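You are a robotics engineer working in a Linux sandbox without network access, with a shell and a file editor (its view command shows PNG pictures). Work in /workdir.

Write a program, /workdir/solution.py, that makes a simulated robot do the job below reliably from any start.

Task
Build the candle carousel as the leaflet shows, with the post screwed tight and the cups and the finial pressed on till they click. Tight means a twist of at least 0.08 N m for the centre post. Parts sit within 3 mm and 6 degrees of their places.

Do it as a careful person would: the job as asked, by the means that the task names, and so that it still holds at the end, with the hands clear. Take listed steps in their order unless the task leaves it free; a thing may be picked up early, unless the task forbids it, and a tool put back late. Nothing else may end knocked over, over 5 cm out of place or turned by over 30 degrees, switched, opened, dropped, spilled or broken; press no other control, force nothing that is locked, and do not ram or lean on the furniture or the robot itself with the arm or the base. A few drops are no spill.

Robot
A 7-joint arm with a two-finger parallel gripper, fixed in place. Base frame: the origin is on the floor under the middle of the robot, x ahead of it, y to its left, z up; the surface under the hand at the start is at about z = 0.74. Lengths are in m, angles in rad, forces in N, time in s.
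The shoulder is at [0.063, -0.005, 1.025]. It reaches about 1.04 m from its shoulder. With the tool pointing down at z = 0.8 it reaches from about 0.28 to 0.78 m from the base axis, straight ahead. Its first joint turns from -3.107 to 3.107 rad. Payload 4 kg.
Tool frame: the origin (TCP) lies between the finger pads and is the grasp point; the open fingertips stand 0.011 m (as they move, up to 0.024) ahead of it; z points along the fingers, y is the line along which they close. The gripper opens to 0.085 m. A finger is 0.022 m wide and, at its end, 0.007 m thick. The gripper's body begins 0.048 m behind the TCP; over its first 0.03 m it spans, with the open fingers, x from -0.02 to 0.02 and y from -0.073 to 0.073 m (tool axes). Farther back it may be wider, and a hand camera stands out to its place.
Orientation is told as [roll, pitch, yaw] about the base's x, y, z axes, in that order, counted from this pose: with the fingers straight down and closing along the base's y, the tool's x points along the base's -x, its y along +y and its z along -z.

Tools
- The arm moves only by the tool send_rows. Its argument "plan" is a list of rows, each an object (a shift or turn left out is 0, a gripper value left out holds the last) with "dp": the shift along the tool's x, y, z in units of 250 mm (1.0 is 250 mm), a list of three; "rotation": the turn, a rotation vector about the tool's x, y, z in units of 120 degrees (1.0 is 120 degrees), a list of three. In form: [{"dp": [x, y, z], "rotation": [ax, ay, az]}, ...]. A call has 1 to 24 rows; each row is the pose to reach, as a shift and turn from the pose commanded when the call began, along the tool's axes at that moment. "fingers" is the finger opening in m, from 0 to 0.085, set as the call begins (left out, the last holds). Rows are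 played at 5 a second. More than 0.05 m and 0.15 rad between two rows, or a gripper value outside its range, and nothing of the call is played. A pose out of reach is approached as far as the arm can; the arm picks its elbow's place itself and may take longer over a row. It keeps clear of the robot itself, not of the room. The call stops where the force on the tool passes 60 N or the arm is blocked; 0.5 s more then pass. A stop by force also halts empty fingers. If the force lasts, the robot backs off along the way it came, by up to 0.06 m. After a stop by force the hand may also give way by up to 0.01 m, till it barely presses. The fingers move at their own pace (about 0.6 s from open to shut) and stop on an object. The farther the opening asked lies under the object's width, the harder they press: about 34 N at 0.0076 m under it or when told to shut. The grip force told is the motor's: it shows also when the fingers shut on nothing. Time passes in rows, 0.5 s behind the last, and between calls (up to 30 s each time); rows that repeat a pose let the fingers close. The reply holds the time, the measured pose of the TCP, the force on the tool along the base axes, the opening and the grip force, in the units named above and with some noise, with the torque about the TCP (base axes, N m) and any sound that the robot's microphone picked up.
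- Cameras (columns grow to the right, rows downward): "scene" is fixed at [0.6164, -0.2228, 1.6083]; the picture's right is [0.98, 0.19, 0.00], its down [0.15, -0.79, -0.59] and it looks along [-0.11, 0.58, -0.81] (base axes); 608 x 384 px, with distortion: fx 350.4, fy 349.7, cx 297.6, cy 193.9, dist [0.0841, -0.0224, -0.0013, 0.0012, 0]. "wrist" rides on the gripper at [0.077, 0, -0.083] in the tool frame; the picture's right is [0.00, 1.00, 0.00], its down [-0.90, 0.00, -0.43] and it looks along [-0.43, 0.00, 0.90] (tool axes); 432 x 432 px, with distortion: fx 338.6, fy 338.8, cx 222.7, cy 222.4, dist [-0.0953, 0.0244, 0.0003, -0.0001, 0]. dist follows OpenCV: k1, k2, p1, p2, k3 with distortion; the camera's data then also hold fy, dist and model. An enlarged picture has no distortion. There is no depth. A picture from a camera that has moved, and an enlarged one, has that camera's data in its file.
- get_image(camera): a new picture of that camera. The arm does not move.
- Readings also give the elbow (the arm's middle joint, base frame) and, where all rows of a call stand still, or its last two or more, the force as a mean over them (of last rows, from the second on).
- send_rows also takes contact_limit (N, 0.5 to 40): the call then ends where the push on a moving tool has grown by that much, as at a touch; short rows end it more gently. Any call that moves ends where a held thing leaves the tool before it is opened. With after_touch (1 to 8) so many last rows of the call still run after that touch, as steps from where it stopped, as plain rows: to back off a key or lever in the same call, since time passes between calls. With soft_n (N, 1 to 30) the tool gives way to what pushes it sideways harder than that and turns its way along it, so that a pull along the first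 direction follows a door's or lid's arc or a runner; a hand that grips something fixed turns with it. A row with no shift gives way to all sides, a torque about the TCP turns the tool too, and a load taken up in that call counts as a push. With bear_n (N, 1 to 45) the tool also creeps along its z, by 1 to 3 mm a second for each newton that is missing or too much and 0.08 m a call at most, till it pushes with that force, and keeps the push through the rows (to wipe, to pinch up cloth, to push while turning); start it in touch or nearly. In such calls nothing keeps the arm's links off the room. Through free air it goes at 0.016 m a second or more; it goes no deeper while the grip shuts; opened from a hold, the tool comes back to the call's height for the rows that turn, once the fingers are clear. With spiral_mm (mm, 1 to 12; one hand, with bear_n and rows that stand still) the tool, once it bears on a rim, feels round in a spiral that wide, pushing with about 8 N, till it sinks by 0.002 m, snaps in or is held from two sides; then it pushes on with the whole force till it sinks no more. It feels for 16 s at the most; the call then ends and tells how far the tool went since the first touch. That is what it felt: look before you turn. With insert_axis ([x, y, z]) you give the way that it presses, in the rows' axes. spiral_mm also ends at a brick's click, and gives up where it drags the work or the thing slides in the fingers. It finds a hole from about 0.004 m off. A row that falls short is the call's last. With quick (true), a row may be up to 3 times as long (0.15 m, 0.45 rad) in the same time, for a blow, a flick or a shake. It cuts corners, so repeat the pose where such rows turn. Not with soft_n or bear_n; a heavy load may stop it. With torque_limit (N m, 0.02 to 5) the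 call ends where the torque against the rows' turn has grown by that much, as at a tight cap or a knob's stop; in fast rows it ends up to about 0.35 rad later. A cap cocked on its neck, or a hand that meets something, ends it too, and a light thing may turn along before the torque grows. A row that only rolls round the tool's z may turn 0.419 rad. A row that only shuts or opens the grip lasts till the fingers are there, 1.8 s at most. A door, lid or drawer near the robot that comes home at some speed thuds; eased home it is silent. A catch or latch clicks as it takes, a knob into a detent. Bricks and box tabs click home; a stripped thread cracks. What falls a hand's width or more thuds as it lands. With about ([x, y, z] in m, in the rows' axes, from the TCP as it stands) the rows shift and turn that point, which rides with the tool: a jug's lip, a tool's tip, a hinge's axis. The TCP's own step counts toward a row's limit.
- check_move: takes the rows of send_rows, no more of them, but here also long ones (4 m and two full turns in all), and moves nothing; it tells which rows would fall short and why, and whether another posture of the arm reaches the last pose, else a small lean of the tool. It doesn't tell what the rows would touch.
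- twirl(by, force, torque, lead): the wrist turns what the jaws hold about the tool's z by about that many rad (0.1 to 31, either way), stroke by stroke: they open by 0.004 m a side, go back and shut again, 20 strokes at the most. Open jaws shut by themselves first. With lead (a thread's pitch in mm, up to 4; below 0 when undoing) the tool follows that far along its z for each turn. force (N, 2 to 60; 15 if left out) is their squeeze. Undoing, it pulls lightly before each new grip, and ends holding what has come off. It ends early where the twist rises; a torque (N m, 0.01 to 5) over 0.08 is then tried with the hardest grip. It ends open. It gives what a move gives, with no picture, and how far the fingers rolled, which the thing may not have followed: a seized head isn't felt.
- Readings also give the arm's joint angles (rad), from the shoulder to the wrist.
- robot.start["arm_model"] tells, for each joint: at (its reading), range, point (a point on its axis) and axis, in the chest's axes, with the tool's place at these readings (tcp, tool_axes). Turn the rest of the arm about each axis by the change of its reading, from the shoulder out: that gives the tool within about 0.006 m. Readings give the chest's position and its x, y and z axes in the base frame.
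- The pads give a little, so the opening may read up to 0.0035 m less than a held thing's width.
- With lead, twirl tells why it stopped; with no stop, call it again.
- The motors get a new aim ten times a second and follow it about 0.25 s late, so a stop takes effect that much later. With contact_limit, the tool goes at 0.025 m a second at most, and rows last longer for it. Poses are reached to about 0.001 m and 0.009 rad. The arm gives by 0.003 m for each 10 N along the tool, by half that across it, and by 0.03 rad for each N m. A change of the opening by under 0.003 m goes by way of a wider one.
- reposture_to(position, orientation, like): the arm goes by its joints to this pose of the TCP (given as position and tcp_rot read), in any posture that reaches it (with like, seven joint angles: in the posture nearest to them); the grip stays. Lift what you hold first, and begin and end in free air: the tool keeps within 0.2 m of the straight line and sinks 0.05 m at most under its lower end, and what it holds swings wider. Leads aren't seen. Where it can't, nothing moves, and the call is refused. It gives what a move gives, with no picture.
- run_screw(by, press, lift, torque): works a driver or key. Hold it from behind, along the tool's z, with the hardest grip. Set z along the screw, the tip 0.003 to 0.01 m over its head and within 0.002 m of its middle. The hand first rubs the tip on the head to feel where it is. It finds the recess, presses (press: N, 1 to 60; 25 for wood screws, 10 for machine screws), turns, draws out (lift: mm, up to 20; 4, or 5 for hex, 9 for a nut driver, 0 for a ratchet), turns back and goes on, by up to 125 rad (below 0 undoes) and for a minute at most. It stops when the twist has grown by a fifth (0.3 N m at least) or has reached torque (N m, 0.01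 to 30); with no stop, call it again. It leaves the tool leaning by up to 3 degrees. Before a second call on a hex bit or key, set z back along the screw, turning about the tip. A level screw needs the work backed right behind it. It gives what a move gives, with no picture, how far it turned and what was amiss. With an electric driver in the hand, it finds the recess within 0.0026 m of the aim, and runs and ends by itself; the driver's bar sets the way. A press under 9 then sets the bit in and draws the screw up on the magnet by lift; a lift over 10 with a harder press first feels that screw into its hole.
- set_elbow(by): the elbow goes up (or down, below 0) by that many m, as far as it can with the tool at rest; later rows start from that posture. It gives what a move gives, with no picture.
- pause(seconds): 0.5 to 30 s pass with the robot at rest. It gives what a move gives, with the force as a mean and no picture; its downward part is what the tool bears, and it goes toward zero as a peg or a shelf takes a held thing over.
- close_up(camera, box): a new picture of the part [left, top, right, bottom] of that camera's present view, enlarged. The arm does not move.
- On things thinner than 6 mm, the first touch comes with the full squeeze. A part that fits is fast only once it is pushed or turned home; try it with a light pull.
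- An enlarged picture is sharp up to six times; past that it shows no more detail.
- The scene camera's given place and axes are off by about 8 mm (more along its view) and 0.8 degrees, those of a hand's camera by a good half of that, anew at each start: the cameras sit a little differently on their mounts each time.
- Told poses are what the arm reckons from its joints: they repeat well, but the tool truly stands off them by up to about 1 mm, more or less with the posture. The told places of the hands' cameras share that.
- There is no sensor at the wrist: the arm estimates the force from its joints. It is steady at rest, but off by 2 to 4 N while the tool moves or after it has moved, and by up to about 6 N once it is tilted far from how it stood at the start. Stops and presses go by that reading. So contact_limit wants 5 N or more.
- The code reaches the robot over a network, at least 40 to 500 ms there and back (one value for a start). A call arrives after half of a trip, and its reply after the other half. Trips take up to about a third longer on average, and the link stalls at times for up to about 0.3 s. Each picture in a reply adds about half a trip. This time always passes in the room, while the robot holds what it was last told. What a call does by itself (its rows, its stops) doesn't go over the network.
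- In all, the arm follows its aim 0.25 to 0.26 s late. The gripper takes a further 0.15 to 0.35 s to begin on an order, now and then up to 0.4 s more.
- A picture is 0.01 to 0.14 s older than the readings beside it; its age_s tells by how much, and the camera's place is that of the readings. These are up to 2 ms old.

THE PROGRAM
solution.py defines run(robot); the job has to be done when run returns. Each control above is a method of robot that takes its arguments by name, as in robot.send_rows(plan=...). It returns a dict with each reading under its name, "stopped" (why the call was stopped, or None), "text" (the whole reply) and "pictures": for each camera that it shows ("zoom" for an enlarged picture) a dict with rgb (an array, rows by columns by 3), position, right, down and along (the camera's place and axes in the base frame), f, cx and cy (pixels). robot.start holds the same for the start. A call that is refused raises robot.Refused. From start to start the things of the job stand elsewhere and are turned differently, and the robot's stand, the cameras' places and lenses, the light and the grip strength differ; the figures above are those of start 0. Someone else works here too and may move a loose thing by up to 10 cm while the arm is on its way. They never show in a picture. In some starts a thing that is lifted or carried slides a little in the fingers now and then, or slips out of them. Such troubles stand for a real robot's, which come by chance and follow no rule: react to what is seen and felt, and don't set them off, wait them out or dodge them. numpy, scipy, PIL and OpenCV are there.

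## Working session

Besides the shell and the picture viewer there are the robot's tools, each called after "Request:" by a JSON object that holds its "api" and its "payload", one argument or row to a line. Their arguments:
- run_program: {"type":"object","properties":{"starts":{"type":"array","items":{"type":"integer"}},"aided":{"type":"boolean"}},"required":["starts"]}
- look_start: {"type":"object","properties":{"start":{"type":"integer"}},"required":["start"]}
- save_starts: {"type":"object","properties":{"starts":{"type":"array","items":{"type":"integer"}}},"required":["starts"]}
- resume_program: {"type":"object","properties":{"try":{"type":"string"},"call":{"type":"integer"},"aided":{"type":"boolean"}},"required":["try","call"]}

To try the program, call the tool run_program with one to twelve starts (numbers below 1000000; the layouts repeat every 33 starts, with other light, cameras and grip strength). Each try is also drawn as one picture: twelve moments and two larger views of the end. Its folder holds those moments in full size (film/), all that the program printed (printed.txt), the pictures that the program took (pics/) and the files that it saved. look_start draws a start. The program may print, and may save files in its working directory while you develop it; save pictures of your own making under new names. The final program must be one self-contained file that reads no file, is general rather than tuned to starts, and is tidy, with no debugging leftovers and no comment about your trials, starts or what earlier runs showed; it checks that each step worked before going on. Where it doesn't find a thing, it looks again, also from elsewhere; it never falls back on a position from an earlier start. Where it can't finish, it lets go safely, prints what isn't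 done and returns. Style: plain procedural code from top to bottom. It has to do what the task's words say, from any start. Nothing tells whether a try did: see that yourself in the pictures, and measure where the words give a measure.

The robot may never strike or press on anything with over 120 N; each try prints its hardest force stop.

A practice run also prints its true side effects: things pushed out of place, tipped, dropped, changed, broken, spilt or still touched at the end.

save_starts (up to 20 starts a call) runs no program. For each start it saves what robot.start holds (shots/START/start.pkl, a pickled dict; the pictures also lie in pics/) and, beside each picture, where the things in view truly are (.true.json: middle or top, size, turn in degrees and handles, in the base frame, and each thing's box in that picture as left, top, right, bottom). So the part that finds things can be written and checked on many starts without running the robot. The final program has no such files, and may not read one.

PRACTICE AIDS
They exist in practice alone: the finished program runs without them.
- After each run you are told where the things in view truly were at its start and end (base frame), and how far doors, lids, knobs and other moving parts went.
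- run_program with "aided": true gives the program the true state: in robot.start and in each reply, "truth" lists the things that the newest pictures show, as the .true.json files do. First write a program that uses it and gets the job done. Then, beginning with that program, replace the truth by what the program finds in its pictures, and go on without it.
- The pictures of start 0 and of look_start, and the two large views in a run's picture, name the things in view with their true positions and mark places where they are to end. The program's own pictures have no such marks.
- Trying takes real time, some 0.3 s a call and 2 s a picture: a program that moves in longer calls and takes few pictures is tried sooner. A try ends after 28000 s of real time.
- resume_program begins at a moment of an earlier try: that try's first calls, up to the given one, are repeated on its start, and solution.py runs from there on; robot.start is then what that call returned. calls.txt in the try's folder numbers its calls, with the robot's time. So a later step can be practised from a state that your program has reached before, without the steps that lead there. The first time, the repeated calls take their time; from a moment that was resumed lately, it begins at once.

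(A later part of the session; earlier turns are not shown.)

```bash
cd /workdir; cat dev/src/5_build.py
```

```text
# ---------------------------------------------------------------- picking up

def seat_of(kind, slot):
    """A part as it is to sit on what has been built so far."""
    foot = built('foot')[0]
    p, R = foot['p'], turn(UP * (yaw_of(foot['R']) + THIRD / 2))
    if kind == 'cup':
        p = p + foot['R'] @ level(slot * THIRD) * PEG_CIRCLE
    elif kind == 'tealight':
        p = built('cup')[slot]['p']
    elif kind in ('finial', 'drop'):
        fan = built('fan')[0]
        p = fan['p'] + fan['R'] @ (0.042 * UP if kind == 'finial' else RING_CIRCLE * level(slot * THIRD) + 0.01 * UP)
    return dict(new_thing(kind, (p[0], p[1], foot['p'][2] + PARTS[kind]['seat']), R), slot=slot)


def rating(p, R, opening, points, back=0.06 * UP, spare=0.0):
    """How good a pose is to come to from a place farther back: room for the hand, and a wrist far from its stops."""
    roll = max(abs(wrist_roll(at, R, spare)) for at in (p, p + back))
    if roll > 2.6 - 8 * spare or p[2] + hand_corners(R, opening)[2:, ..., 2].min() < TABLE + 0.012:
        return -1.0
    places = [*np.linspace(p, p + back, 2 + int(np.linalg.norm(back) / 0.035))]
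    places += [p + back + height * UP for height in (0.025, 0.05)]
    room = min(clearance(at, R, opening, points) for at in places)
    change = abs(wrap(heading_of(R) - heading_of(world['R'])))
    return min(room, 0.016) - 0.1 * (room < 0.0005) - 0.0005 * roll - 0.0007 * change


def best_placing(held, slot, spare=0.0):
    """The best tool pose that has a held part on its seat, as (rating, p, R)."""
    seat, part = seat_of(held['kind'], slot), PARTS[held['kind']]
    points = obstacles()
    distance = apart(points.T, seat['p'])
    points = points[(distance > part['width'] / 2 + 0.005) & (distance < 0.45)]
    count = 3 if held['kind'] == 'fan' else 24
    poses = [turn(UP * k * 2 * np.pi / count) @ seat['R'] @ held['R'].T for k in range(count)]
    poses = [(seat['p'] - R @ held['p'], R) for R in poses]
    return max(((rating(p, R, part['gape'], points, (part['travel'] + 0.02) * UP, spare), p, R) for p, R in poses),
               key=lambda choice: choice[0])


def surroundings(thing):
    """Points on what the hand has to keep clear of at a loose part."""
    points = [obstacles(thing)]
    if floor_of(thing) < TABLE + 0.004:
        unknown = np.vstack([clutter(0), thing.get('beside', np.zeros((0, 3)))])
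        points += [unknown + 0.012 * UP, unknown + 0.034 * UP]
    points = np.vstack(points)
    distance = apart(points.T, thing['p'])
    own = 0 if fallen(thing) else PARTS[thing['kind']]['width'] / 2 + 0.006
    return points[(distance > own) & (distance < 0.4) & (points[:, 2] > floor_of(thing) + 0.003)]


def new_grip(p, R, back, width, gape, merit, direct=True):
    """A way to take a part: back is the way off with it, and direct tells that it can be built in so."""
    return dict(p=p, R=R, back=back, width=width, gape=gape, merit=merit, direct=direct)


def way_up(thing):
    """The direction from which the hand comes onto a standing part."""
    return thing['R'][:, 2] if slant_of(thing['R']) > 0.1 else UP


def grip_pose(thing, heading, tilt, part=None):
    """The tool pose that takes a standing part, its axis running across the pads from their low corner."""
    part, R = part or PARTS[thing['kind']], shortest_turn(UP, way_up(thing)) @ hand_axes(heading, tilt)
    aside = np.clip(-0.015 * tilt, -0.006, 0.006)
    height = part['tips'] + (0.011 - abs(aside)) * abs(np.sin(tilt))
    return point_on(thing, height) - R @ (aside, 0, fingertip(part['width'])), R


def standing_grips(thing, slot, points):
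    """Grips on a standing part from which it can be built in; the hand is tilted only if it has to be."""
    part, best = PARTS[thing['kind']], -1.0
    for tilt in (0, 0.15, 0.3, 0.45, 0.6, -0.2, 0.75):
        penalty = abs(tilt) * (0.04 if thing['kind'] == 'post' else 0.012)
        if best > 0.012 - penalty:
            continue
        poses = [grip_pose(thing, heading_of(world['R']) + k * np.pi / 12, tilt) for k in range(24)]
        choices = [(rating(p, R, part['gape'], points), p, R) for p, R in poses]
        for merit, p, R in sorted(choices, key=lambda choice: -choice[0])[:8 if thing['kind'] == 'fan' else 1]:
            merit = min(merit, best_placing(in_hand(thing, p, R), slot, 0.013)[0]) - penalty
            best = max(best, merit)
            yield new_grip(p, R, 0.04 * way_up(thing), part['width'], part['gape'], merit)


def low_place(thing, R, height, width):
    """The TCP that has a point of a lying part's axis best on the pads, and how firm that is.

    The fingertips keep off what the part lies on and, as far as they can, off its lower end.
    """
    aside, depth = np.mgrid[-0.007:0.0071:0.001, 0.002:0.012:0.0005].reshape(2, -1)
    places = point_on(thing, height) - np.c_[aside, 0 * aside, fingertip(width) - depth] @ R.T
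    tips = places[:, None] + hand_corners(R, width)[0].reshape(-1, 3)
    over_floor = tips[..., 2].min(1) - max(floor_of(thing), TABLE) - 0.0012
    over_end = ((tips - thing['p']) @ thing['R'][:, 2]).min(1) - (0.048 if thing['kind'] == 'drop' else 0.001)
    firmness = np.minimum(np.minimum(depth, 0.011 - np.abs(aside)), 0.006) + 10 * np.minimum(over_floor, 0)
    best = np.argmax(firmness + (0.2 if thing['kind'] == 'drop' else 1) * np.minimum(over_end, 0))
    return places[best], firmness[best]


def pinch_on(thing, p, R):
    """The height on a part's axis at which a tool pose has the pads."""
    return (p + 0.016 * R[:, 2] - thing['p']) @ thing['R'][:, 2]


def cant_of(held):
    """The hand's tilt at which a part in it stands upright."""
    return np.arctan2(held['R'][0, 2], -held['R'][2, 2])


def resting_tilts(held, spare=0.0):
    """The hand's tilts at which the part in it would rest on the table, as (its quarter turns from upright, tilt)."""
    kind, lying = held['kind'], PARTS[held['kind']]['lying']
    if abs(held['R'][1, 2]) > 0.5:
        return [(1, 0.0)]
    slants = [(0, 0)] * (kind != 'drop') + [(1, lying), (1, -lying)] + [(2, np.pi)] * (kind in ('cup', 'tealight'))
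    tilts = [(turns, wrap(cant_of(held) + slant)) for turns, slant in slants]
    return [(turns, tilt) for turns, tilt in tilts if -0.86 + spare < tilt < 1.1 - spare]


def way_off(p, R, gape, points):
    """The best way off with a part, as (rating, way): straight up, or else sideways out from under the fan."""
    tall, ahead = points[points[:, 2] > TABLE + 0.06], 0.13 * level(heading_of(R))
    if rating(p, R, gape, tall, 0.1 * UP) > 0:
        return rating(p, R, gape, points, 0.04 * UP), 0.04 * UP
    ways = [way for way in (-0.11 * R[:, 2], 0.03 * UP - ahead, 0.03 * UP + ahead) if rating(p, R, gape, tall, way) > 0]
    return max(((rating(p, R, gape, points, way) - 0.008, way) for way in ways), key=lambda choice: choice[0],
               default=(-1.0, UP))


def hands_across(thing, angle):
    """Tool axes within reach that close at about an angle to a part's axis, each with how far off that is."""
    axis, far = thing['R'][:, 2], middle_of(thing) + 0.03 * level(bearing(thing['p'])) + 0.06 * UP
    for heading in np.arctan2(axis[1], axis[0]) + np.arange(12) * np.pi / 6:
        for tilt in np.linspace(-0.7, 1, 11):
            if abs(angle_between(axis, level(heading + np.pi / 2)) - angle) < 0.35:
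                R = leaned(far, hand_axes(heading, tilt), far)[1]
                yield R, abs(angle_between(axis, R[:, 1]) - angle)


def fallen_grips(thing, slot, points):
    """Grips on a part that has fallen: best such as get it upright, else such as turn or move it."""
    kind, part = thing['kind'], PARTS[thing['kind']]
    holds = [(np.pi / 2, height, width) for height, width in part['holds']]
    if part['height'] < 0.07 and abs(thing['R'][2, 2]) < 0.2:
        holds.append((0, part['height'] / 2, part['height']))
    for number, (angle, height, width) in enumerate(holds):
        for R, skew in hands_across(thing, angle):
            p, firmness = low_place(thing, R, height, width)
            gape = width + 0.007 + 0.02 * skew
            merit, back = way_off(p, R, gape, points)
            if merit < -0.5:
                continue
            merit = min(merit, 0.008) + 2 * firmness - 0.003 * number - 0.15 * skew - 0.03 * abs(R[2, 1])
            held = in_hand(thing, p, R)
            direct = (number == 0 and skew < 0.05 and abs(cant_of(held)) < (1.3 if kind == 'drop' else 0.3)
                      and best_placing(held, slot, 0.013)[0] > 0)
            turns, tilt = (0, cant_of(held)) if direct else min(resting_tilts(held, 0.1), default=(4, 0))
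            merit -= 0.02 * max(turns, number > 0) + 0.004 * abs(tilt) + 0.09 * (kind == 'drop' and angle == 0)
            yield new_grip(p, R, back, width, gape, merit, direct)


def best_grip(thing, slot):
    points = surroundings(thing)
    under_fan = any(apart(thing['p'], fan['p']) < 0.11 and thing['p'][2] < TABLE + 0.06 for fan in built('fan'))
    grips = (fallen_grips if fallen(thing) or under_fan else standing_grips)(thing, slot, points)
    return max(grips, key=lambda grip: grip['merit'], default=dict(merit=-1.0))


def come_over(thing, slot, close):
    """Brings the open hand well over a part or close over it, set for the best grip, and gives that grip."""
    grip = best_grip(thing, slot)
    if grip['merit'] < -0.5:
        raise Mishap(f'the {thing["kind"]} is out of reach')
    p, R, way = grip['p'], grip['R'], unit(grip['back'])
    dev_log('  grip', grip['merit'], 'roll', wrist_roll(p, R), 'tilt', np.arcsin(R[2, 0]), grip['width'], grip['direct'], grip['back'])  #D
    over = p + way * ((surface(thing) @ way).max() - ((p + hand_corners(R, grip['gape'])[0]) @ way).min())
    if not close:
        travel(over + grip['back'] + 0.023 * way, R, fingers=grip['gape'])
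        return grip
    if not lined_up(over, R) or fallen(thing):
        travel(over + grip['back'], R, fingers=grip['gape'])
    move(*leaned(over + 0.008 * way, R, over + 0.008 * way), contact_limit=12)
    return grip


def remeasure(thing, view, slack, rise=0.00005):
    """A part's fit near where it was, at the same height unless it may rise."""
    sway = 0.02 if floor_of(thing) > TABLE + 0.004 or slant_of(thing['R']) > 0.02 else 0.002
    return refine(thing, [view], [slack, slack, rise, sway, sway, 0.05], pivot=PARTS[thing['kind']]['tips'],
                  reach=0.0015 + slack / 2, others=all_but(thing))


def still_there(thing, slot):
    """Looks from well above whether a standing part is where it was."""
    come_over(thing, slot, close=False)
    view = look()
    poses = [(thing['p'][2] - TABLE, R) for R in attitudes(thing['kind'], [0])]
    found = [fit for fit in find(thing['kind'], view, all_but(thing), poses) if apart(fit['p'], thing['p']) < 0.02]
    found += [fit for fit in [remeasure(thing, view, 0.003)] if fit['match'] > 0.8]
    dev_show('wide', [view], found[:1], thing)  #D
    if found:
        thing.update(found[0])
        note_cover([view])
    return bool(found)


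def reach_round(thing, grip):
    """Measures a part from close by and brings the open fingers round it; tells whether that worked."""
    view = look(middle_of(thing), size_of(thing['kind']) + 0.008)
    fit = remeasure(thing, view, 0.003)
    free = remeasure(fit, view, 0.003, 0.01)
    dev_show('near', [view], [fit], thing)  #D
    dev_log('  free z', (free['p'][2] - fit['p'][2]) * 1e3, thing['kind'])  #D
    if fit['match'] < 0.55 or free['p'][2] - fit['p'][2] > 0.003 or free['match'] > fit['match'] + 0.25:
        return False
    pinch = pinch_on(thing, grip['p'], grip['R'])
    p, R, way = grip['p'] + point_on(fit, pinch) - point_on(thing, pinch), grip['R'], unit(grip['back'])
    thing.update(fit)
    over = way * ((world['p'] - p) @ way - 0.004)
    move(p + over, R)
    centre_over(p + over)
    shift(way * ((p - world['aim'][0]) @ way), 0.005, contact_limit=9)
    arrived = (world['p'] - p) @ way < 0.0025
    if not arrived and 'beside' in thing:
        dev_log('PRINT bump', (world['p'] - p) @ way)  #D
        rake(thing)
    return arrived


def rake(thing):
    """Draws a part away from what it lies against, with the finger that has come down on that."""
    points, across = surroundings(thing), unit(world['R'][:, 1] * (1, 1, 0))
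    points = points[points[:, 2] < TABLE + 0.06]
    way = max((across, -across), key=lambda way: apart(points.T, middle_of(thing) + 0.02 * way).min(initial=1.0))
    shift(0.003 * UP)
    shift(0.022 * way, 0.003, contact_limit=9)


def close_on(thing, width, gape):
    """Shuts the fingers on a part and measures how it sits in them; tells whether they have it."""
    if not -0.004 < set_fingers(width - 0.006 if thing['kind'] == 'tealight' else 0.0) - width < 0.002:
        set_fingers(gape)
        return False
    view = look(middle_of(thing), size_of(thing['kind']) + 0.006)
    fit = remeasure(thing, view, 0.001)
    dev_show('gripped', [view], [fit], thing)  #D
    world['loose'] = [other for other in world['loose'] if other is not thing]
    held = in_hand(fit if fit['match'] > 0.5 else thing, world['p'], world['R'])
    world['held'] = dict(new_thing(held['kind'], held['p'], held['R']), width=width, gape=gape, home=thing)
    dev_log('  held', world['held']['p'] * 1e3, world['held']['R'][:, 2])  #D
    return True


def free_spots():
    """The roomiest places on the table at several handy distances, as (place, room round it)."""
    bare = (world['cover'] == 1).astype(np.uint8)
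    spots = table_grid()[::3, ::3].reshape(-1, 3)
    room = 0.01 * cv2.distanceTransform(bare, cv2.DIST_L2, 3)[::3, ::3].ravel()
    points = obstacles()
    for radius in (0.56, 0.5, 0.62, 0.43):
        handy = np.abs(apart(spots.T, SHOULDER) - radius) < 0.03
        merits = [min(free, apart(points.T, spot).min(), 0.11) - 0.04 * apart(spot, world['p'])
                  for spot, free in zip(spots[handy], room[handy])]
        yield from ((spots[handy][k], merits[k]) for k in np.argsort(merits)[-2:])


def resting_places(held):
    """Ways to set a held part down, as (rating, p, R): upright if it can be, else laid ready for a new grip."""
    home = held['home']
    places = [(*place, *attitude) for place in free_spots() for attitude in resting_tilts(held)]
    if slant_of(home['R']) < 0.1:
        places.append((np.r_[home['p'][:2], floor_of(home)], 0.1, 0, cant_of(held)))
    for spot, room, turns, tilt in places:
        points = surroundings(new_thing(held['kind'], spot))
        for R in (hand_axes(k * np.pi / 6, tilt) for k in range(12)):
            part = carried(held, np.zeros(3), R)
            p = spot - np.r_[middle_of(part)[:2], floor_of(part)]
            merit = rating(p, R, held['gape'], points) - 0.04 * turns + 0.2 * (room - 0.1)
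            if turns == 1 and merit > -0.5:
                heading = np.arctan2(part['R'][1, 2], part['R'][0, 2])
                merit += max(-0.02, *(rating(spot + 0.012 * UP - 0.018 * axes[:, 2], axes, held['gape'], points,
                                             0.1 * UP, 0.03)
< truncated lines 285-377 >
....0205, reach=0.005,
                  others=built('finial') + built('drop') + held_part())


def set_fan(p, R):
    """Notes the fan's pose, and moves the finial and the hung drops along."""
    built('fan')[0].update(p=p, R=R)
    for thing in built('finial') + built('drop'):
        thing.update(seat_of(thing['kind'], thing['slot']))


def find_fan():
    """Looks from above which way the fan stands on its needle, and in which rings the drops hang."""
    fan = built('fan')[0]
    for view in views_round(fan['p'], 0.12, 0.26):
        brass, teal = colour_evidence('fan', view, held_part()), colour_evidence('drop', view, held_part())
        guesses = [dict(fan, R=turn(UP * yaw)) for yaw in np.radians(np.arange(0, 120, 5))]
        guesses = sorted(guesses, key=lambda guess: -best_overlap(guess, view, brass, 0)[0])[:4]
        fit = max((fit_fan(view, guess, 0.05) for guess in guesses), key=lambda fit: fit['match'])
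        dev_show('find fan', [view], [fit], fan)  #D
        if fit['match'] > 0.6:
            scores = []
            for k in range(3):
                set_fan(fit['p'], fit['R'] @ turn(UP * k * THIRD))
                scores.append(sum(best_overlap(drop, view, teal, 8)[0] for drop in built('drop')))
            set_fan(fit['p'], fit['R'] @ turn(UP * np.argmax(scores) * THIRD))
            return
    raise Mishap('the fan is not to be seen on its needle')


def measure_fan():
    """Looks how the fan has turned and tipped on its needle."""
    fan = built('fan')[0]
    view = look(fan['p'], 0.11)
    guesses = [nudged(fan, twist=UP * yaw) for yaw in (0, -0.08, 0.08)]
    fit = max((fit_fan(view, guess, 0.05) for guess in guesses), key=lambda fit: fit['match'])
    dev_show('fan', [view], [fit], fan)  #D
    if fit['match'] > 0.6:
        set_fan(fit['p'], fit['R'])
    else:
        find_fan()


def measure_seat(kind, slot):
    """Looks at the part that the held one is to sit on."""
    if kind in ('finial', 'drop'):
        measure_fan()
        return
    base = built('cup')[slot] if kind == 'tealight' else built('foot')[0]
    view = look(middle_of(base), size_of(base['kind']) + 0.015)
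    guesses = [base] + [nudged(base, 0.004 * level(k * np.pi / 3)) for k in range(6) if kind == 'tealight']
    fit = refit_level(guesses, view, all_but(base))
    dev_show('seat', [view], [fit], base)  #D
    if fit['match'] < 0.45:
        raise Mishap('the carousel is not where it was')
    base.update(p=np.r_[fit['p'][:2], base['p'][2]], R=turn(UP * yaw_of(fit['R'])))


def hover(kind, slot, height):
    """Brings the held part to a height over its first touch with the seat."""
    merit, p, R = best_placing(world['held'], slot)
    dev_log('  placing', merit, 'roll', wrist_roll(p, R), 'tilt', np.arcsin(R[2, 0]))  #D
    if merit < -0.5:
        raise BadGrip(f'the {kind} cannot be built in as it is held')
    p = p + PARTS[kind]['travel'] * UP
    if height > 0.03 or not lined_up(p, R):
        travel(p + 0.04 * UP, R)
    if height < 0.03:
        move(p + height * UP, R, 0.015, contact_limit=12)


def line_up(kind, slot):
    """Brings the held part just over its seat, looking at both on the way down, and gives the seat."""
    for height in (0.04, 0.010):
        hover(kind, slot, height)
        if not measure_held():
            raise BadGrip(f'the {kind} has shifted too far in the fingers')
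        measure_seat(kind, slot)
    hover(kind, slot, 0.004)
    seat = seat_of(kind, slot)
    centre_over(seat['p'], world['held']['p'])
    return seat


def gap_over(seat):
    return held_part()[0]['p'][2] - seat['p'][2]


def lower(seat, beyond, limit, step=0.002):
    """Lowers the held part toward a little beyond its seat, till the force rises by the limit."""
    reading = shift(-(gap_over(seat) + beyond) * UP, step, contact_limit=limit)
    dev_log('  lowered: gap', gap_over(seat) * 1e3, 'off', (held_part()[0]['p'] - seat['p'])[:2] * 1e3, 'F', reading['ft_force'])  #D
    return reading


def feel_in(force):
    """Lets the arm feel round for the hole."""
    down = (-UP @ world['aim'][1]).tolist()
    return play([world['aim']] * 2, bear_n=force, spiral_mm=3, insert_axis=down)


def let_go():
    """Opens the fingers round the held part, and gives the part as it stood."""
    part = held_part()[0]
    world['held'] = None
    set_fingers(part['gape'])
    return part


def press_on(seat, search):
    """Presses a cup or the finial on till it clicks."""
    lower(seat, 0.006, 15, 0.001)
    if search and not world['fast'] and gap_over(seat) > 0.005:
        shift(0.010 * UP)
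        feel_in(16)
    if seat['kind'] == 'finial' and not world['fast'] and gap_over(seat) < 0.005:
        lower(seat, 0.005, 10, 0.001)
    return world['fast'] or seat['kind'] == 'cup' and gap_over(seat) < 0.005


def press_home(seat):
    """Presses on a cup's floor with the shut fingertips, which also sets it level."""
    R = world['aim'][1]
    tips = np.array([np.clip(-0.03 * R[2, 0], -0.005, 0.005), 0, fingertip(0.0)])
    p = seat['p'] + 0.016 * UP - R @ tips
    set_fingers(0.0)
    move(p + 0.012 * UP, R, 0.015)
    shift(-0.03 * UP, 0.0015, contact_limit=22)
    if not world['fast']:
        shift(-0.01 * UP, 0.001, contact_limit=12)
    dev_log('  thumb', (world['p'] - p) * 1e3, world['reading']['ft_force'], world['fast'])  #D
    lift(0.06, fingers=0.025)
    set_fingers(PARTS['cup']['gape'])
    if not world['fast']:
        raise Mishap('the cup does not click')


def set_in(seat, search):
    """Lowers a tealight into its cup, or the fan onto the needle."""
    lower(seat, 0.001, 6)
    if 0.002 < gap_over(seat) < PARTS[seat['kind']]['travel'] - 0.003:
        lower(seat, 0.001, 8)
    elif search and gap_over(seat) > 0.002:
        feel_in(9)
    return gap_over(seat) < 0.003


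def hang_in(seat, _search):
    """Lowers a drop into its ring, and steers the ring to midway between two tealights."""
    for depth in (0.0, 0.022):
        if depth and shift(-depth * UP, 0.003, contact_limit=6)['stopped']:
            return False
        view = look(seat['p'] + 0.045 * UP, 0.04)
        fit = fit_fan(view, built('fan')[0], 0.02)
        dev_show('ring', [view], [fit], built('fan')[0])  #D
        if fit['match'] < 0.45:
            return False
        set_fan(fit['p'], fit['R'])
        seat = seat_of('drop', seat['slot'])
        dev_log('  ring off', (held_part()[0]['p'] - seat['p'])[:2] * 1e3)  #D
        if apart(held_part()[0]['p'], seat['p']) > 0.003:
            return False
        centre_over(seat['p'], world['held']['p'])
    steer_fan()
    tips = world['p'][2] + hand_corners(world['R'], PARTS['drop']['gape'])[0, ..., 2].min()
    short = np.clip(PARTS['drop']['travel'] - (tips - held_part()[0]['p'][2]), 0, 0.008)
    lower(seat, -short, 6, 0.003)
    return gap_over(seat) < short + 0.003


def steer_fan():
    """Turns the fan, by the drop that is held in one of its rings, to stand as the leaflet shows."""
    wanted = seat_of('fan', 0)
    spoke = (held_part()[0]['p'] - wanted['p']) * (1, 1, 0)
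    angle = wrap(yaw_of(wanted['R']) - np.arctan2(spoke[1], spoke[0]), THIRD)
    dev_log('  steer', np.degrees(angle))  #D
    if abs(angle) > 0.015:
        p, R = world['aim']
        shares = np.linspace(0, 1, 3 + int(abs(angle) / 0.04))[1:]
        play([(p + turn(UP * angle * s) @ spoke - spoke, R) for s in shares], contact_limit=8)
        fan = built('fan')[0]
        set_fan(fan['p'], turn(UP * angle) @ fan['R'])


def screw_in(seat, search):
    """Stands the post on the stud, takes it along the tool's axis if it is not, and screws it down."""
    lower(seat, 0.0, 6)
    if search and gap_over(seat) > 0.007:
        feel_in(9)
    if gap_over(seat) > 0.007:
        return False
    held = world['held']
    if np.hypot(*held['p'][:2]) > 0.0015 or held['R'][2, 2] > -np.cos(0.02):
        regrip_post(let_go(), seat)
    run_down()
    return True


def regrip_post(post, seat):
    """Takes the post, as it stands on the stud, along the tool's axis."""
    heading = heading_of(world['R'])
    move(*grip_pose(seat, heading, 0), contact_limit=9)
    view = look(middle_of(post), 0.08)
    fit = refine(post, [view], [0.0003, 0.0003, 0.001, 0.1, 0.1, 0.01], pivot=0.004, reach=0.008)
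    dev_show('standing post', [view], [fit], post)  #D
    p, R = grip_pose(dict(seat, p=np.r_[seat['p'][:2], fit['p'][2]]), heading, 0)
    move(p, R)
    centre_over(p)
    if not close_on(fit, PARTS['post']['width'], PARTS['post']['gape']):
        raise Mishap('the fingers missed the post')


def run_down():
    """Twirls the held post till it turns no more under a twist that the grip on its thin shank can bear."""
    strength = max(world['reading']['grasp_force'], 15)
    for leverage in (0.003, 0.003, 0.0028, 0.0024, 0.002, 0.002):
        reading = note(world['robot'].twirl(by=31, force=35, torque=leverage * strength, lead=1.0))
        stop = reading['stopped'] or ''
        if 'nothing' in stop:
            break
        if 'torque asked' in stop and reading['fingers rolled'] < 1.5:
            world['fast'] = True
            return
    let_go()
    raise Mishap('the post does not come to the end of its thread')


def resume_post(post, seat):
    """Goes on with a post that has been left on the stud."""
    p, R = grip_pose(seat, bearing(seat['p']), 0)
    travel(p + 0.09 * UP, R, fingers=PARTS['post']['gape'])
    regrip_post(post, seat)
    run_down()
    let_go()
    lift(0.09)
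    check_seated(seat)


def collar_strokes(post):
    """Ways for the slanted hand to turn the post by its collar, as (rating, poses)."""
    points = obstacles()
    heights = points[:, 2] - post['p'][2]
    points = points[np.where(apart(points.T, post['p']) < 0.02, heights > 0.04, heights > 0.002)]
    points = np.vstack([points, clutter(0.035)])
    points = points[apart(points.T, post['p']) < 0.45]
    for tilt in (-0.8, -0.68, 1.05):
        for heading in np.arange(24) * np.pi / 12:
            poses = [grip_pose(post, heading - angle, tilt, COLLAR) for angle in np.linspace(0, 0.45, 10)]
            yield min(rating(*pose, COLLAR['gape'], points, 0.15 * UP, 0.02) for pose in poses[::3]), poses


def pull_tight():
    """Turns the post on by its wide collar till the fingers slip there, at about twice the twist asked for."""
    merit, poses = max(collar_strokes(built('post')[0]), key=lambda stroke: stroke[0])
    dev_log('  collar', merit, 'tilt', np.arcsin(poses[0][1][2, 0]), 'roll', wrist_roll(*poses[0]))  #D
    if merit < 0:
        print('There is no room for the hand at the collar: the post is only as tight as twirling made it.')
        return
    p, R = poses[0]
    travel(p + 0.15 * UP, R, fingers=COLLAR['gape'])
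    move(p + 0.04 * UP, R, 0.015)
    centre_over(p)
    for _ in range(2):
        if move(p, R, 0.005, contact_limit=9)['stopped'] and not reached(p, R, 0.004, 0.1):
            raise Mishap('the fingers do not get round the collar of the post')
        for pinch in (0.004, 0.0071, 0.0102):
            if world['reading']['grasp_force'] < 18:
                set_fingers(COLLAR['width'] - pinch)
        reading = play(poses)
        dev_log('  stroke', reading['width'], reading['grasp_force'], reading['ft_force'], reading['joint angles'])  #D
        turned = reading['grasp_force'] > 12 and reached(*poses[-1], 0.004, 0.05)
        set_fingers(COLLAR['gape'])
        dev_post()  #D
        if not turned:
            raise Mishap('the fingers did not turn the collar of the post')
    lift(0.15)


def seen_on(seat, views, highest=0.003):
    """The part as the first of the views shows it on its seat, or None if none of them does."""
    kind = seat['kind']
    guesses = [nudged(seat, height * UP) for height in (0, -0.002, 0.002, -0.005, 0.005, 0.008)]
    others = [thing for thing in world['built'] if thing is not seat]
    sag = 0.007 if kind == 'drop' else 0.003
    for view in views:
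        fit = best_fit(guesses, [view], [0.002, 0.002, 0.002, 0.03, 0.03, 0.1], reach=max(0.002, size_of(kind) / 15),
                       others=others)
        fit['score'] = best_overlap(fit, view, colour_evidence(kind, view, []), 0)[0]
        dev_show('seated', [view], [fit], seat)  #D
        if (fit['match'] > 0.6 and fit['score'] > 0.15 and apart(middle_of(fit), seat['p']) < 0.003
                and -sag < fit['p'][2] - seat['p'][2] < max(sag, highest)):
            return fit
    return None


def views_of(thing):
    """Pictures of a thing: from here, then from other sides, each taken only when it is asked for."""
    size = size_of(thing['kind'])
    yield look(middle_of(thing), size + 0.012)
    yield from views_round(middle_of(thing), size + 0.012, 0.18 + size)


def check_seated(seat):
    """Looks whether a part sits, and then counts it as built."""
    fit = seen_on(seat, views_of(seat), 0.0015 if seat['kind'] in ('post', 'cup') else 0.0025)
    if not fit or slant_of(fit['R']) > 0.1:
        raise Mishap(f'the {seat["kind"]} does not sit in its place')
    world['built'].append(dict(seat, R=fit['R']) if seat['kind'] == 'fan' else seat)


def build_in(kind, slot):
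    """Fetches a part, puts it in its place and checks that it sits."""
    world['fast'] = False
    if not world['held']:
        fetch(kind, slot)
    part = PARTS[kind]
    put_in = {'post': screw_in, 'cup': press_on, 'finial': press_on, 'drop': hang_in}.get(kind, set_in)
    for attempt in range(4):
        seat = line_up(kind, slot)
        world['fast'] = False
        if put_in(seat, attempt > 0):
            break
        dev_log('PRINT retry', kind)  #D
        shift((part['travel'] + 0.02 - gap_over(seat)) * UP, 0.005)
    else:
        raise BadGrip(f'the {kind} does not go in')
    if kind == 'fan':
        seat['R'] = held_part()[0]['R']
    let_go()
    lift(part['height'] - part['tips'] + 0.03)
    if kind == 'cup':
        press_home(seat)
    check_seated(seat_of(kind, slot) if kind == 'drop' else seat)


def draw_foot_near():
    """Slides the foot a little toward the robot, by a peg, if the post could not be screwed in upright."""
    foot = built('foot')[0]
    excess = apart(foot['p'], SHOULDER) - 0.675
    if excess < 0.01:
        return
    inward = bearing(foot['p']) + np.pi
    points = obstacles(foot)
    ways = [level(inward + angle) * min(excess / np.cos(angle), 0.045) for angle in (0, 0.3, -0.3, 0.6, -0.6)]
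    way = max(ways, key=lambda way: min(apart(points.T, foot['p'] + way).min(), 0.105))
    spokes = [foot['R'] @ level(slot * THIRD) for slot in range(3)]
    p = foot['p'] + PEG_CIRCLE * max(spokes, key=lambda spoke: spoke @ way) + (0.017 + fingertip(0.008)) * UP
    R = hand_axes(bearing(p) + np.pi / 2, 0)
    travel(p + 0.04 * UP, R, fingers=0.03)
    move(p + 0.012 * UP, R)
    if not move(p, R, 0.003, contact_limit=9)['stopped'] and set_fingers(0.0) > 0.004:
        shift(way, 0.004)
        foot['p'] = foot['p'] + way
    set_fingers(0.03)
    shift(0.04 * UP)
    find_carousel()
```

```bash
cd /workdir; sed -n 283,380p dev/src/5_build.py; grep -c disagree /tmp/a0 /tmp/a1; wc -l /tmp/a0 /tmp/a1
```

```text
                merit += max(-0.02, *(rating(spot + 0.012 * UP - 0.018 * axes[:, 2], axes, held['gape'], points,
                                             0.1 * UP, 0.03)
                                      for axes in (hand_axes(heading, -0.7), hand_axes(heading + np.pi, 1.0))))
            yield merit, p, R


def set_down():
    """Sets the held part down gently, and gives it as a loose thing."""
    merit, p, R = max(resting_places(world['held']), key=lambda choice: choice[0], default=(-1, None, None))
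    dev_log('PRINT set down', merit, p, R is not None and np.arcsin(R[2, 0]))  #D
    if merit < -0.5:
        R = world['held']['home']['R'] @ world['held']['R'].T
        p = world['held']['home']['p'] - R @ world['held']['p']
    travel(p + 0.04 * UP, R)
    before = floor_of(held_part()[0])
    measure_held()
    centre_over(p)
    shift((p[2] - world['aim'][0][2] + before - floor_of(held_part()[0])) * UP, 0.003, contact_limit=7)
    part = let_go()
    thing = dict(new_thing(part['kind'], part['p'], part['R']), sure=False)
    world['loose'].append(thing)
    lift(surface(thing)[:, 2].max() + 0.05 - world['p'][2])
    return thing


def take(thing, slot):
    """Grips and lifts a part, looking at it on the way; gives the grip, or None if that did not work."""
    if slant_of(thing['R']) <= 0.1 and not still_there(thing, slot):
        return None
    grip = come_over(thing, slot, close=True)
    taken = reach_round(thing, grip) and close_on(thing, grip['width'], grip['gape'])
    shift(grip['back'], 0.01 if floor_of(thing) > TABLE + 0.004 else 0.02)
    return grip if taken else None


def fetch(kind, slot):
    """Takes a part of the kind; one that has fallen over is set down handily first, if need be."""
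    things = [thing for thing in world['loose'] if thing['kind'] == kind]
    if not things:
        world['empty spots'] = []
        raise Mishap(f'no {kind} is to be seen')
    thing = max(things, key=lambda thing: best_grip(thing, slot)['merit'] if thing['sure'] else 1)
    for _ in range(8):
        if not thing['sure']:
            examine(thing)
        grip = take(thing, slot)
        if grip is None:
            thing['sure'] = False
        elif grip['direct']:
            world['empty spots'] = []
            return
        else:
            measure_held()
            thing = set_down()
    raise Mishap(f'the {kind} cannot be taken')


# ---------------------------------------------------------------- building in

def twist_between(a, b):
    """How far a part has turned, as far as that shows."""
    change = a['R'].T @ b['R']
    return np.linalg.norm(turn_vector(change)) if a['kind'] == 'fan' else slant_of(change)


def measure_held():
    """Looks how the part sits in the fingers now, and tells whether it could be made out.

    One picture tells its distance poorly, so a slide straight down is believed wherever it fits as well.
    """
    kind = world['held']['kind']
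    view = look(middle_of(held_part()[0]) - 0.004 * UP, size_of(kind) + 0.014)
    part = held_part()[0]
    pivot = pinch_on(part, world['p'], world['R'])
    axes, reach = hand_axes(heading_of(world['R']), 0), max(0.002, size_of(kind) / 15)
    slides = (0, 0.004, 0.008, 0.013, -0.005) + (0.018, 0.023, 0.028, 0.033) * (kind in ('post', 'fan'))
    shifts = [[-down * UP for down in slides], [aside * axes[:, 0] - 0.002 * UP for aside in (0.002, -0.002)]]
    guesses = [nudged(part, by, swing * axes[:, 1], pivot)
               for group in shifts for swing in (0, -0.15, 0.15, -0.3, 0.3) for by in group]
    fit = best_fit(guesses, [view], [0.003, 0.0003, 0.005, 0.01, 0.1, 0.1], axes, pivot, reach)
    dev_show('in hand', [view], [fit], part)  #D
    aside = (point_on(fit, pivot) - point_on(part, pivot)) * (1, 1, 0)
    if np.linalg.norm(aside) < 0.003:
        plain = refine(nudged(fit, -aside), [view], [1e-6, 0.0003, 0.005, 0.01, 0.1, 0.1], axes, pivot, 0.002)
        dev_show('locked', [view], [plain], part)  #D
        if plain['match'] > fit['match'] - 0.12 and twist_between(part, plain) < twist_between(part, fit) + 0.015:
            fit = plain
    if fit['match'] > 0.45 and (np.linalg.norm(fit['p'] - part['p']) > 0.001 or twist_between(part, fit) > 0.035):
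        world['held'] = in_hand(fit, world['p'], world['R'])
        dev_slid(fit, part, pivot)  #D
    return fit['match'] > 0.45


def fit_fan(view, fan, sway):
    return refine(fan, [view], [0.0005, 0.0005, 0.0002, sway, sway, 0.2], pivot=0.0205, reach=0.005,
                  others=built('finial') + built('drop') + held_part())


/tmp/a0:0
/tmp/a1:0
   30 /tmp/a0
   36 /tmp/a1
   66 total
```

```bash
cd /workdir; cat dev/src/4_survey.py dev/src/6_main.py
```

```text
# ---------------------------------------------------------------- surveying

def built(kind):
    return [thing for thing in world['built'] if thing['kind'] == kind]


def held_part(*pose):
    """The part in the hand, if any, as it stands in the room."""
    return [carried(world['held'], *(pose or (world['p'], world['R'])))] if world['held'] else []


def cover_of(grid, views):
    """For each table point: 0 if it is hidden, 1 if it is bare, 2 if something unknown covers it."""
    seen, bare = False, False
    for view in views:
        blocked = view['fingers'].copy()
        for thing in all_but(None):
            margin = (0.002 if fallen(thing) else 0.006) / pixel_size(view, thing['p'])
            blocked |= grow(silhouette(thing, view, thing['kind']), min(margin, 30) + 1)
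        if world['leaflet']:
            blocked |= paint(view, [leaflet_face(2, 2)]) > 0
        seen |= lookup(~blocked, project(view, grid))
        bare |= lookup(view['colours']['table'] & ~blocked, project(view, grid))
    return seen * np.where(bare, 1, 2)


def note_cover(views):
    cover = cover_of(table_grid(), views)
    world['cover'][cover > 0] = cover[cover > 0]


def table_bearings():
    """The range of bearings in which the scene camera shows table within reach."""
    grid = table_grid().reshape(-1, 3)
    view = make_view(world['first pictures']['scene'])
    grid = grid[lookup(view['colours']['table'], project(view, grid)) & (np.abs(apart(grid.T, SHOULDER) - 0.6) < 0.2)]
    return np.minimum(np.percentile(bearing(grid.T), (14, 86)), 1.28) if len(grid) > 500 else (-0.7, 1.28)


def missing():
    kinds = [thing['kind'] for thing in all_but(None) + held_part()]
    return [kind for kind, part in PARTS.items() for _ in range(part['count'] - kinds.count(kind))]


def go_and_look(pose, *ball):
    travel(*pose, **({} if world['held'] else {'fingers': WIDE_OPEN}))
    return look(*ball)


def views_round(point, radius, distance):
    """Pictures of a place from three sides, each taken only when it is asked for."""
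    side = np.sign(world['reading']['joint angles'][6] + 1e-6)
    for roll in (1.9, 0, -1.9):
        yield go_and_look(viewpoint(point, bearing(point) + side * roll, -0.1, distance), point, radius)


def survey():
    """Looks over the table for the loose parts, from more places as long as one is missing."""
    low, high = table_bearings()
    views = []
    for radius, height, tilt, wider, count in ((0.5, 0.41, 0.55, 0, 3), (0.4, 0.36, 0.3, 0.3, 4),
                                               (0.58, 0.36, 0.65, 0.15, 5)):
        fresh = [view for foot in built('foot') if wider for view in views_round(foot['p'], 0.2, height)]
        angles = np.linspace(low - wider, high + wider, count)
        for angle in angles[::1 if bearing(world['p']) < angles.mean() else -1]:
            p = SHOULDER * (1, 1, 0) + radius * level(angle) + (TABLE + height) * UP
            fresh.append(go_and_look((p, hand_axes(angle, tilt))))
        views += fresh
        world['leaflet'] = find_leaflet(views) or world['leaflet']
        find_more(views, 0 if wider else 1.4)
        note_cover(views)
        dev_survey(fresh, low, high)  #D
        if not missing():
            break


def examine(thing):
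    """Measures from three sides how a part lies, and what stands close round it."""
    size = size_of(thing['kind'])
    views = list(views_round(middle_of(thing), size + 0.04, 0.18 + size))
    fit = locate(thing, views)
    dev_show('examined', views, [fit] * 3, thing)  #D
    doubtful = fit['kind'] == 'tealight' and merit_of(fit) < 1.4 and floor_of(fit) > TABLE + 0.004
    if fit['match'] < 0.45 or fit['score'] < 0.4 or doubtful and not over_foot(fit):
        world['empty spots'].append(thing['p'])
        raise Mishap(f'the {thing["kind"]} is not where it was')
    thing.update(fit)
    x, y = np.mgrid[-0.08:0.08:0.003, -0.08:0.08:0.003] + middle_of(thing)[:2, None, None]
    grid = np.dstack([x, y, np.full_like(x, TABLE)])
    covered = cv2.morphologyEx((cover_of(grid, views) == 2).astype(np.uint8), cv2.MORPH_OPEN, np.ones((3, 3)))
    thing['beside'] = grid[covered > 0]
    note_cover(views)


def refit_level(guesses, view, others):
    """The best fit of a thing that can only have moved level."""
    return best_fit(guesses, [view], [0.003, 0.003, 0.0001, 0.001, 0.001, 0.02], others=others + held_part())


def find_carousel():
    """Looks whether the foot stands where it was; if not, finds it and moves what is built on it along."""
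    foot = built('foot')[0]
    old, yaw = foot['p'], yaw_of(foot['R'])
    for view in views_round(old, 0.2, 0.36):
        fit = refit_level([foot], view, all_but(foot))
        dev_show('carousel', [view], [fit], foot)  #D
        if fit['match'] > 0.6 and apart(fit['p'], old) < 0.003 and built('cup'):
            return
        for fit in find('foot', view, held_part(), standing_poses('foot')):
            new, spoke = np.r_[fit['p'][:2], old[2]], fit['R'][:, 0]
            if built('cup'):
                cups = [new_thing('cup', at) for at in new + circle(PEG_CIRCLE, PARTS['cup']['seat'], 72)]
                spoke = refit_level(cups, view, [])['p'] - new
            twist = turn(UP * wrap(np.arctan2(spoke[1], spoke[0]) - yaw, THIRD))
            for thing in world['built']:
                thing.update(p=new + twist @ (thing['p'] - old), R=twist @ thing['R'])
            dev_show('refound', [view], [foot])  #D
            return
    raise Mishap('the foot is not to be seen')


def solve_lens(views, fits):
    """Sets the camera's error so that all views agree on the foot; gives the foot and the worst misfit."""
    sights = [in_hand(fit, view['p'], view['R']) for fit, view in zip(fits, views)]
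    arm_error = np.diag([0.00025] * 3 + [0.002] * 3) ** 2
    weights = [np.linalg.inv(np.linalg.cholesky(fit['spread'] + arm_error)) for fit in fits]

    def misfits(x):
        world['lens error'] = x[:6]
        rows = [x[:6] / ([0.005] * 3 + [0.01] * 3), [(x[8] - TABLE) / 0.0005]]
        for view, sight, weight in zip(map(corrected, views), sights, weights):
            seen = carried(sight, view['p'], view['R'])
            twist = np.cross(UP, seen['R'][:, 2]) + UP * wrap(yaw_of(seen['R']) - x[9], THIRD)
            rows.append(weight @ np.r_[seen['p'] - x[6:9], twist])
        return np.concatenate(rows)

    x = least_squares(misfits, np.r_[world['lens error'], fits[-1]['p'], yaw_of(fits[-1]['R'])], x_scale=0.001).x
    return new_thing('foot', x[6:9], turn(UP * x[9])), np.abs(misfits(x)).max()


def sight_foot(foot, view, others):
    """The foot as one view shows it, at whatever height it seems to stand."""
    white = colour_evidence('foot', view, [])
    fits = [slide_onto(nudged(foot, height * UP), view, white, 90) for height in (0, -0.008, 0.008)]
    for reach in (0.005, 0.002):
        fits = [refine(dict(fit, R=turn(UP * peg_yaw(fit, view))), [view], FREE_FIT, reach=reach, others=others)
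                for fit in fits]
    return max(fits, key=lambda fit: fit['match'])


def calibrate():
    """Looks at the foot from all sides to learn how the hand camera sits on its mount."""
    if 'foot' in missing():
        raise Mishap('the foot is not to be seen')
    foot = next(thing for thing in world['loose'] if thing['kind'] == 'foot')
    others, side = all_but(foot), np.sign(world['reading']['joint angles'][6] + 1e-6)
    views = []
    for roll, tilt, distance in ((0, 0.6, 0.3), (1.1, -0.1, 0.22), (2.3, 0.1, 0.32), (-0.3, -0.15, 0.2),
                                 (-1.2, 0.1, 0.32), (-2.3, 0, 0.21)):
        fits = [refine(foot, [view], FREE_FIT, others=others) for view in views]
        pose = viewpoint(foot['p'], bearing(foot['p']) + side * roll, tilt, distance)
        views.append(go_and_look(pose, middle_of(foot), 0.105))
        fits.append(sight_foot(foot, views[-1], others))
        foot, misfit = solve_lens(views, fits)
        dev_log('lens', world['lens error'] * 1e3, 'misfit', misfit, dev_thing(fits[-1]))  #D
        world['dbg'] = world.get('dbg', [])[:len(fits) - 1] + [(round(float(misfit)), round(fits[-1]['score'], 2))]
        if fits[-1]['score'] < 0.3 or misfit > 30:
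            break
    for _ in range(2):
        fits = [refine(foot, [view], FREE_FIT, others=others) for view in views]
        foot, misfit = solve_lens(views, fits)
        dev_log('lens', world['lens error'] * 1e3, 'misfit', misfit, dev_thing(foot))  #D
    world['dbg'].append(round(min(fit['match'] for fit in fits), 2).item())
    if len(views) < 6 or misfit > 8 or min(fit['match'] for fit in fits) < 0.5:
        world['lens error'] = np.zeros(6)
        raise Mishap('the views of the foot disagree')
    blueness = [view['colours']['blueness'][view['colours']['white'] & (silhouette(foot, view) > 0)] for view in views]
    world.update(loose=others, built=[dict(foot, slot=0, blueness=np.median(np.concatenate(blueness)))])


# ---------------------------------------------------------------- the job

def steps_left():
    return [(kind, slot) for kind in ORDER for slot in range(PARTS[kind]['count'])
            if slot not in [thing['slot'] for thing in built(kind)]]


def search_seats():
    """Looks whether a part has come to rest on an open seat; one that does not sit right counts as loose."""
    steps = steps_left()
    for kind, slot in [step for step in steps if step[0] == steps[0][0]]:
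        seat = seat_of(kind, slot)
        fit = seen_on(seat, views_of(seat), 0.01)
        holds = kind in ('tealight', 'fan', 'drop') or world['fast'] and (kind, slot) == steps[0]
        if fit and holds and fit['p'][2] < seat['p'][2] + (0.007 if kind == 'drop' else 0.0025):
            world['built'].append(seat)
        elif fit and kind == 'post':
            resume_post(fit, seat)
        elif fit:
            world['loose'].append(dict(fit, sure=False))


def take_stock():
    """Lifts the hand clear and finds out where everything stands."""
    if not world['held']:
        set_fingers(float(np.clip(world['reading']['width'], 0.02, WIDE_OPEN)))
    lift(max(TABLE + 0.3 - world['p'][2], 0.03), 0.03)
    raise_elbow()
    right_posture()
    if world['built']:
        find_carousel()
    if built('fan'):
        find_fan()
    if world['held']:
        return
    world['loose'] = []
    if world['built']:
        search_seats()
    survey()
    if not world['built']:
        calibrate()
    if not built('post'):
        draw_foot_near()


def inspect():
    """Looks the finished carousel over; the highest drop is hung anew if the fan stands askew or tipped."""
    find_fan()
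    fits = []
    for thing in built('drop') + built('finial') + built('tealight'):
        fits.append(seen_on(thing, views_of(thing)))
        if not fits[-1]:
            world.update(built=[other for other in world['built'] if other is not thing], fast=True)
            raise Mishap(f'a {thing["kind"]} has left its place')
    fan = built('fan')[0]
    askew = wrap(yaw_of(fan['R']) - yaw_of(seat_of('fan', 0)['R']), THIRD)
    dev_log('FINAL', np.degrees(askew), np.degrees(slant_of(fan['R'])))  #D
    if RING_CIRCLE * np.hypot(askew, slant_of(fan['R'])) > 0.0023:
        drop, fit = min(zip(built('drop'), fits), key=lambda pair: pair[0]['p'] @ fan['R'][:, 2])
        world.update(built=[other for other in world['built'] if other is not drop], loose=[fit])
        build_in('drop', drop['slot'])
        raise Mishap('the fan stood askew or tipped')


def withdraw():
    """Leaves the hand empty and clear of everything."""
    for _ in range(3):
        try:
            if world['held']:
                set_down()
            lift(max(TABLE + 0.33 - world['p'][2], 0.02), 0.03)
            return
        except (Mishap, world['robot'].Refused) as mishap:
            print(f'While withdrawing: {mishap}')


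def run(robot):
    world.clear()
    world.update({'robot': robot, 'first pictures': robot.start['pictures'], 'skins': {}, 'lens error': np.zeros(6),
                  'leaflet': None, 'cover': np.zeros(table_grid().shape[:2], int),
                  'built': [], 'loose': [], 'empty spots': [], 'held': None, 'fast': False, 'tight': False})
    world['reading error'] = robot.start['position'] - tool_pose(make_view(robot.start['pictures']['wrist']))[0]
    note(robot.start)
    work(robot)  #D
def work(robot):  #D
    problem, setbacks = None, []
    while setbacks.count(steps_left()) < TRIES_PER_STEP:
        try:
            if isinstance(problem, BadGrip) and world['held']:
                set_down()
            take_stock()
            for kind, slot in steps_left():
                if built('post') and not world['tight']:
                    pull_tight()
                    world['tight'] = True
                dev_step(kind, slot)  #D
                build_in(kind, slot)
            dev_step('end', 0)  #D
            inspect()
            problem = None
            break
        except (Mishap, robot.Refused, ValueError, LookupError, cv2.error) as mishap:
            isinstance(mishap, Mishap) or dev_log('PRINT NOT A MISHAP', __import__('traceback').format_exc())  #D
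            print(f'Trying again: {mishap}')
            problem = mishap
            setbacks.append(steps_left())
            dev_save('mishap', look(), [])  #D
    withdraw()
    if problem:
        left = ', '.join(f'{kind} {slot + 1}' for kind, slot in steps_left()) or 'the last check'
        print(f'Not done: {left}; {problem}.')
    else:
        print('The carousel is built.')
```

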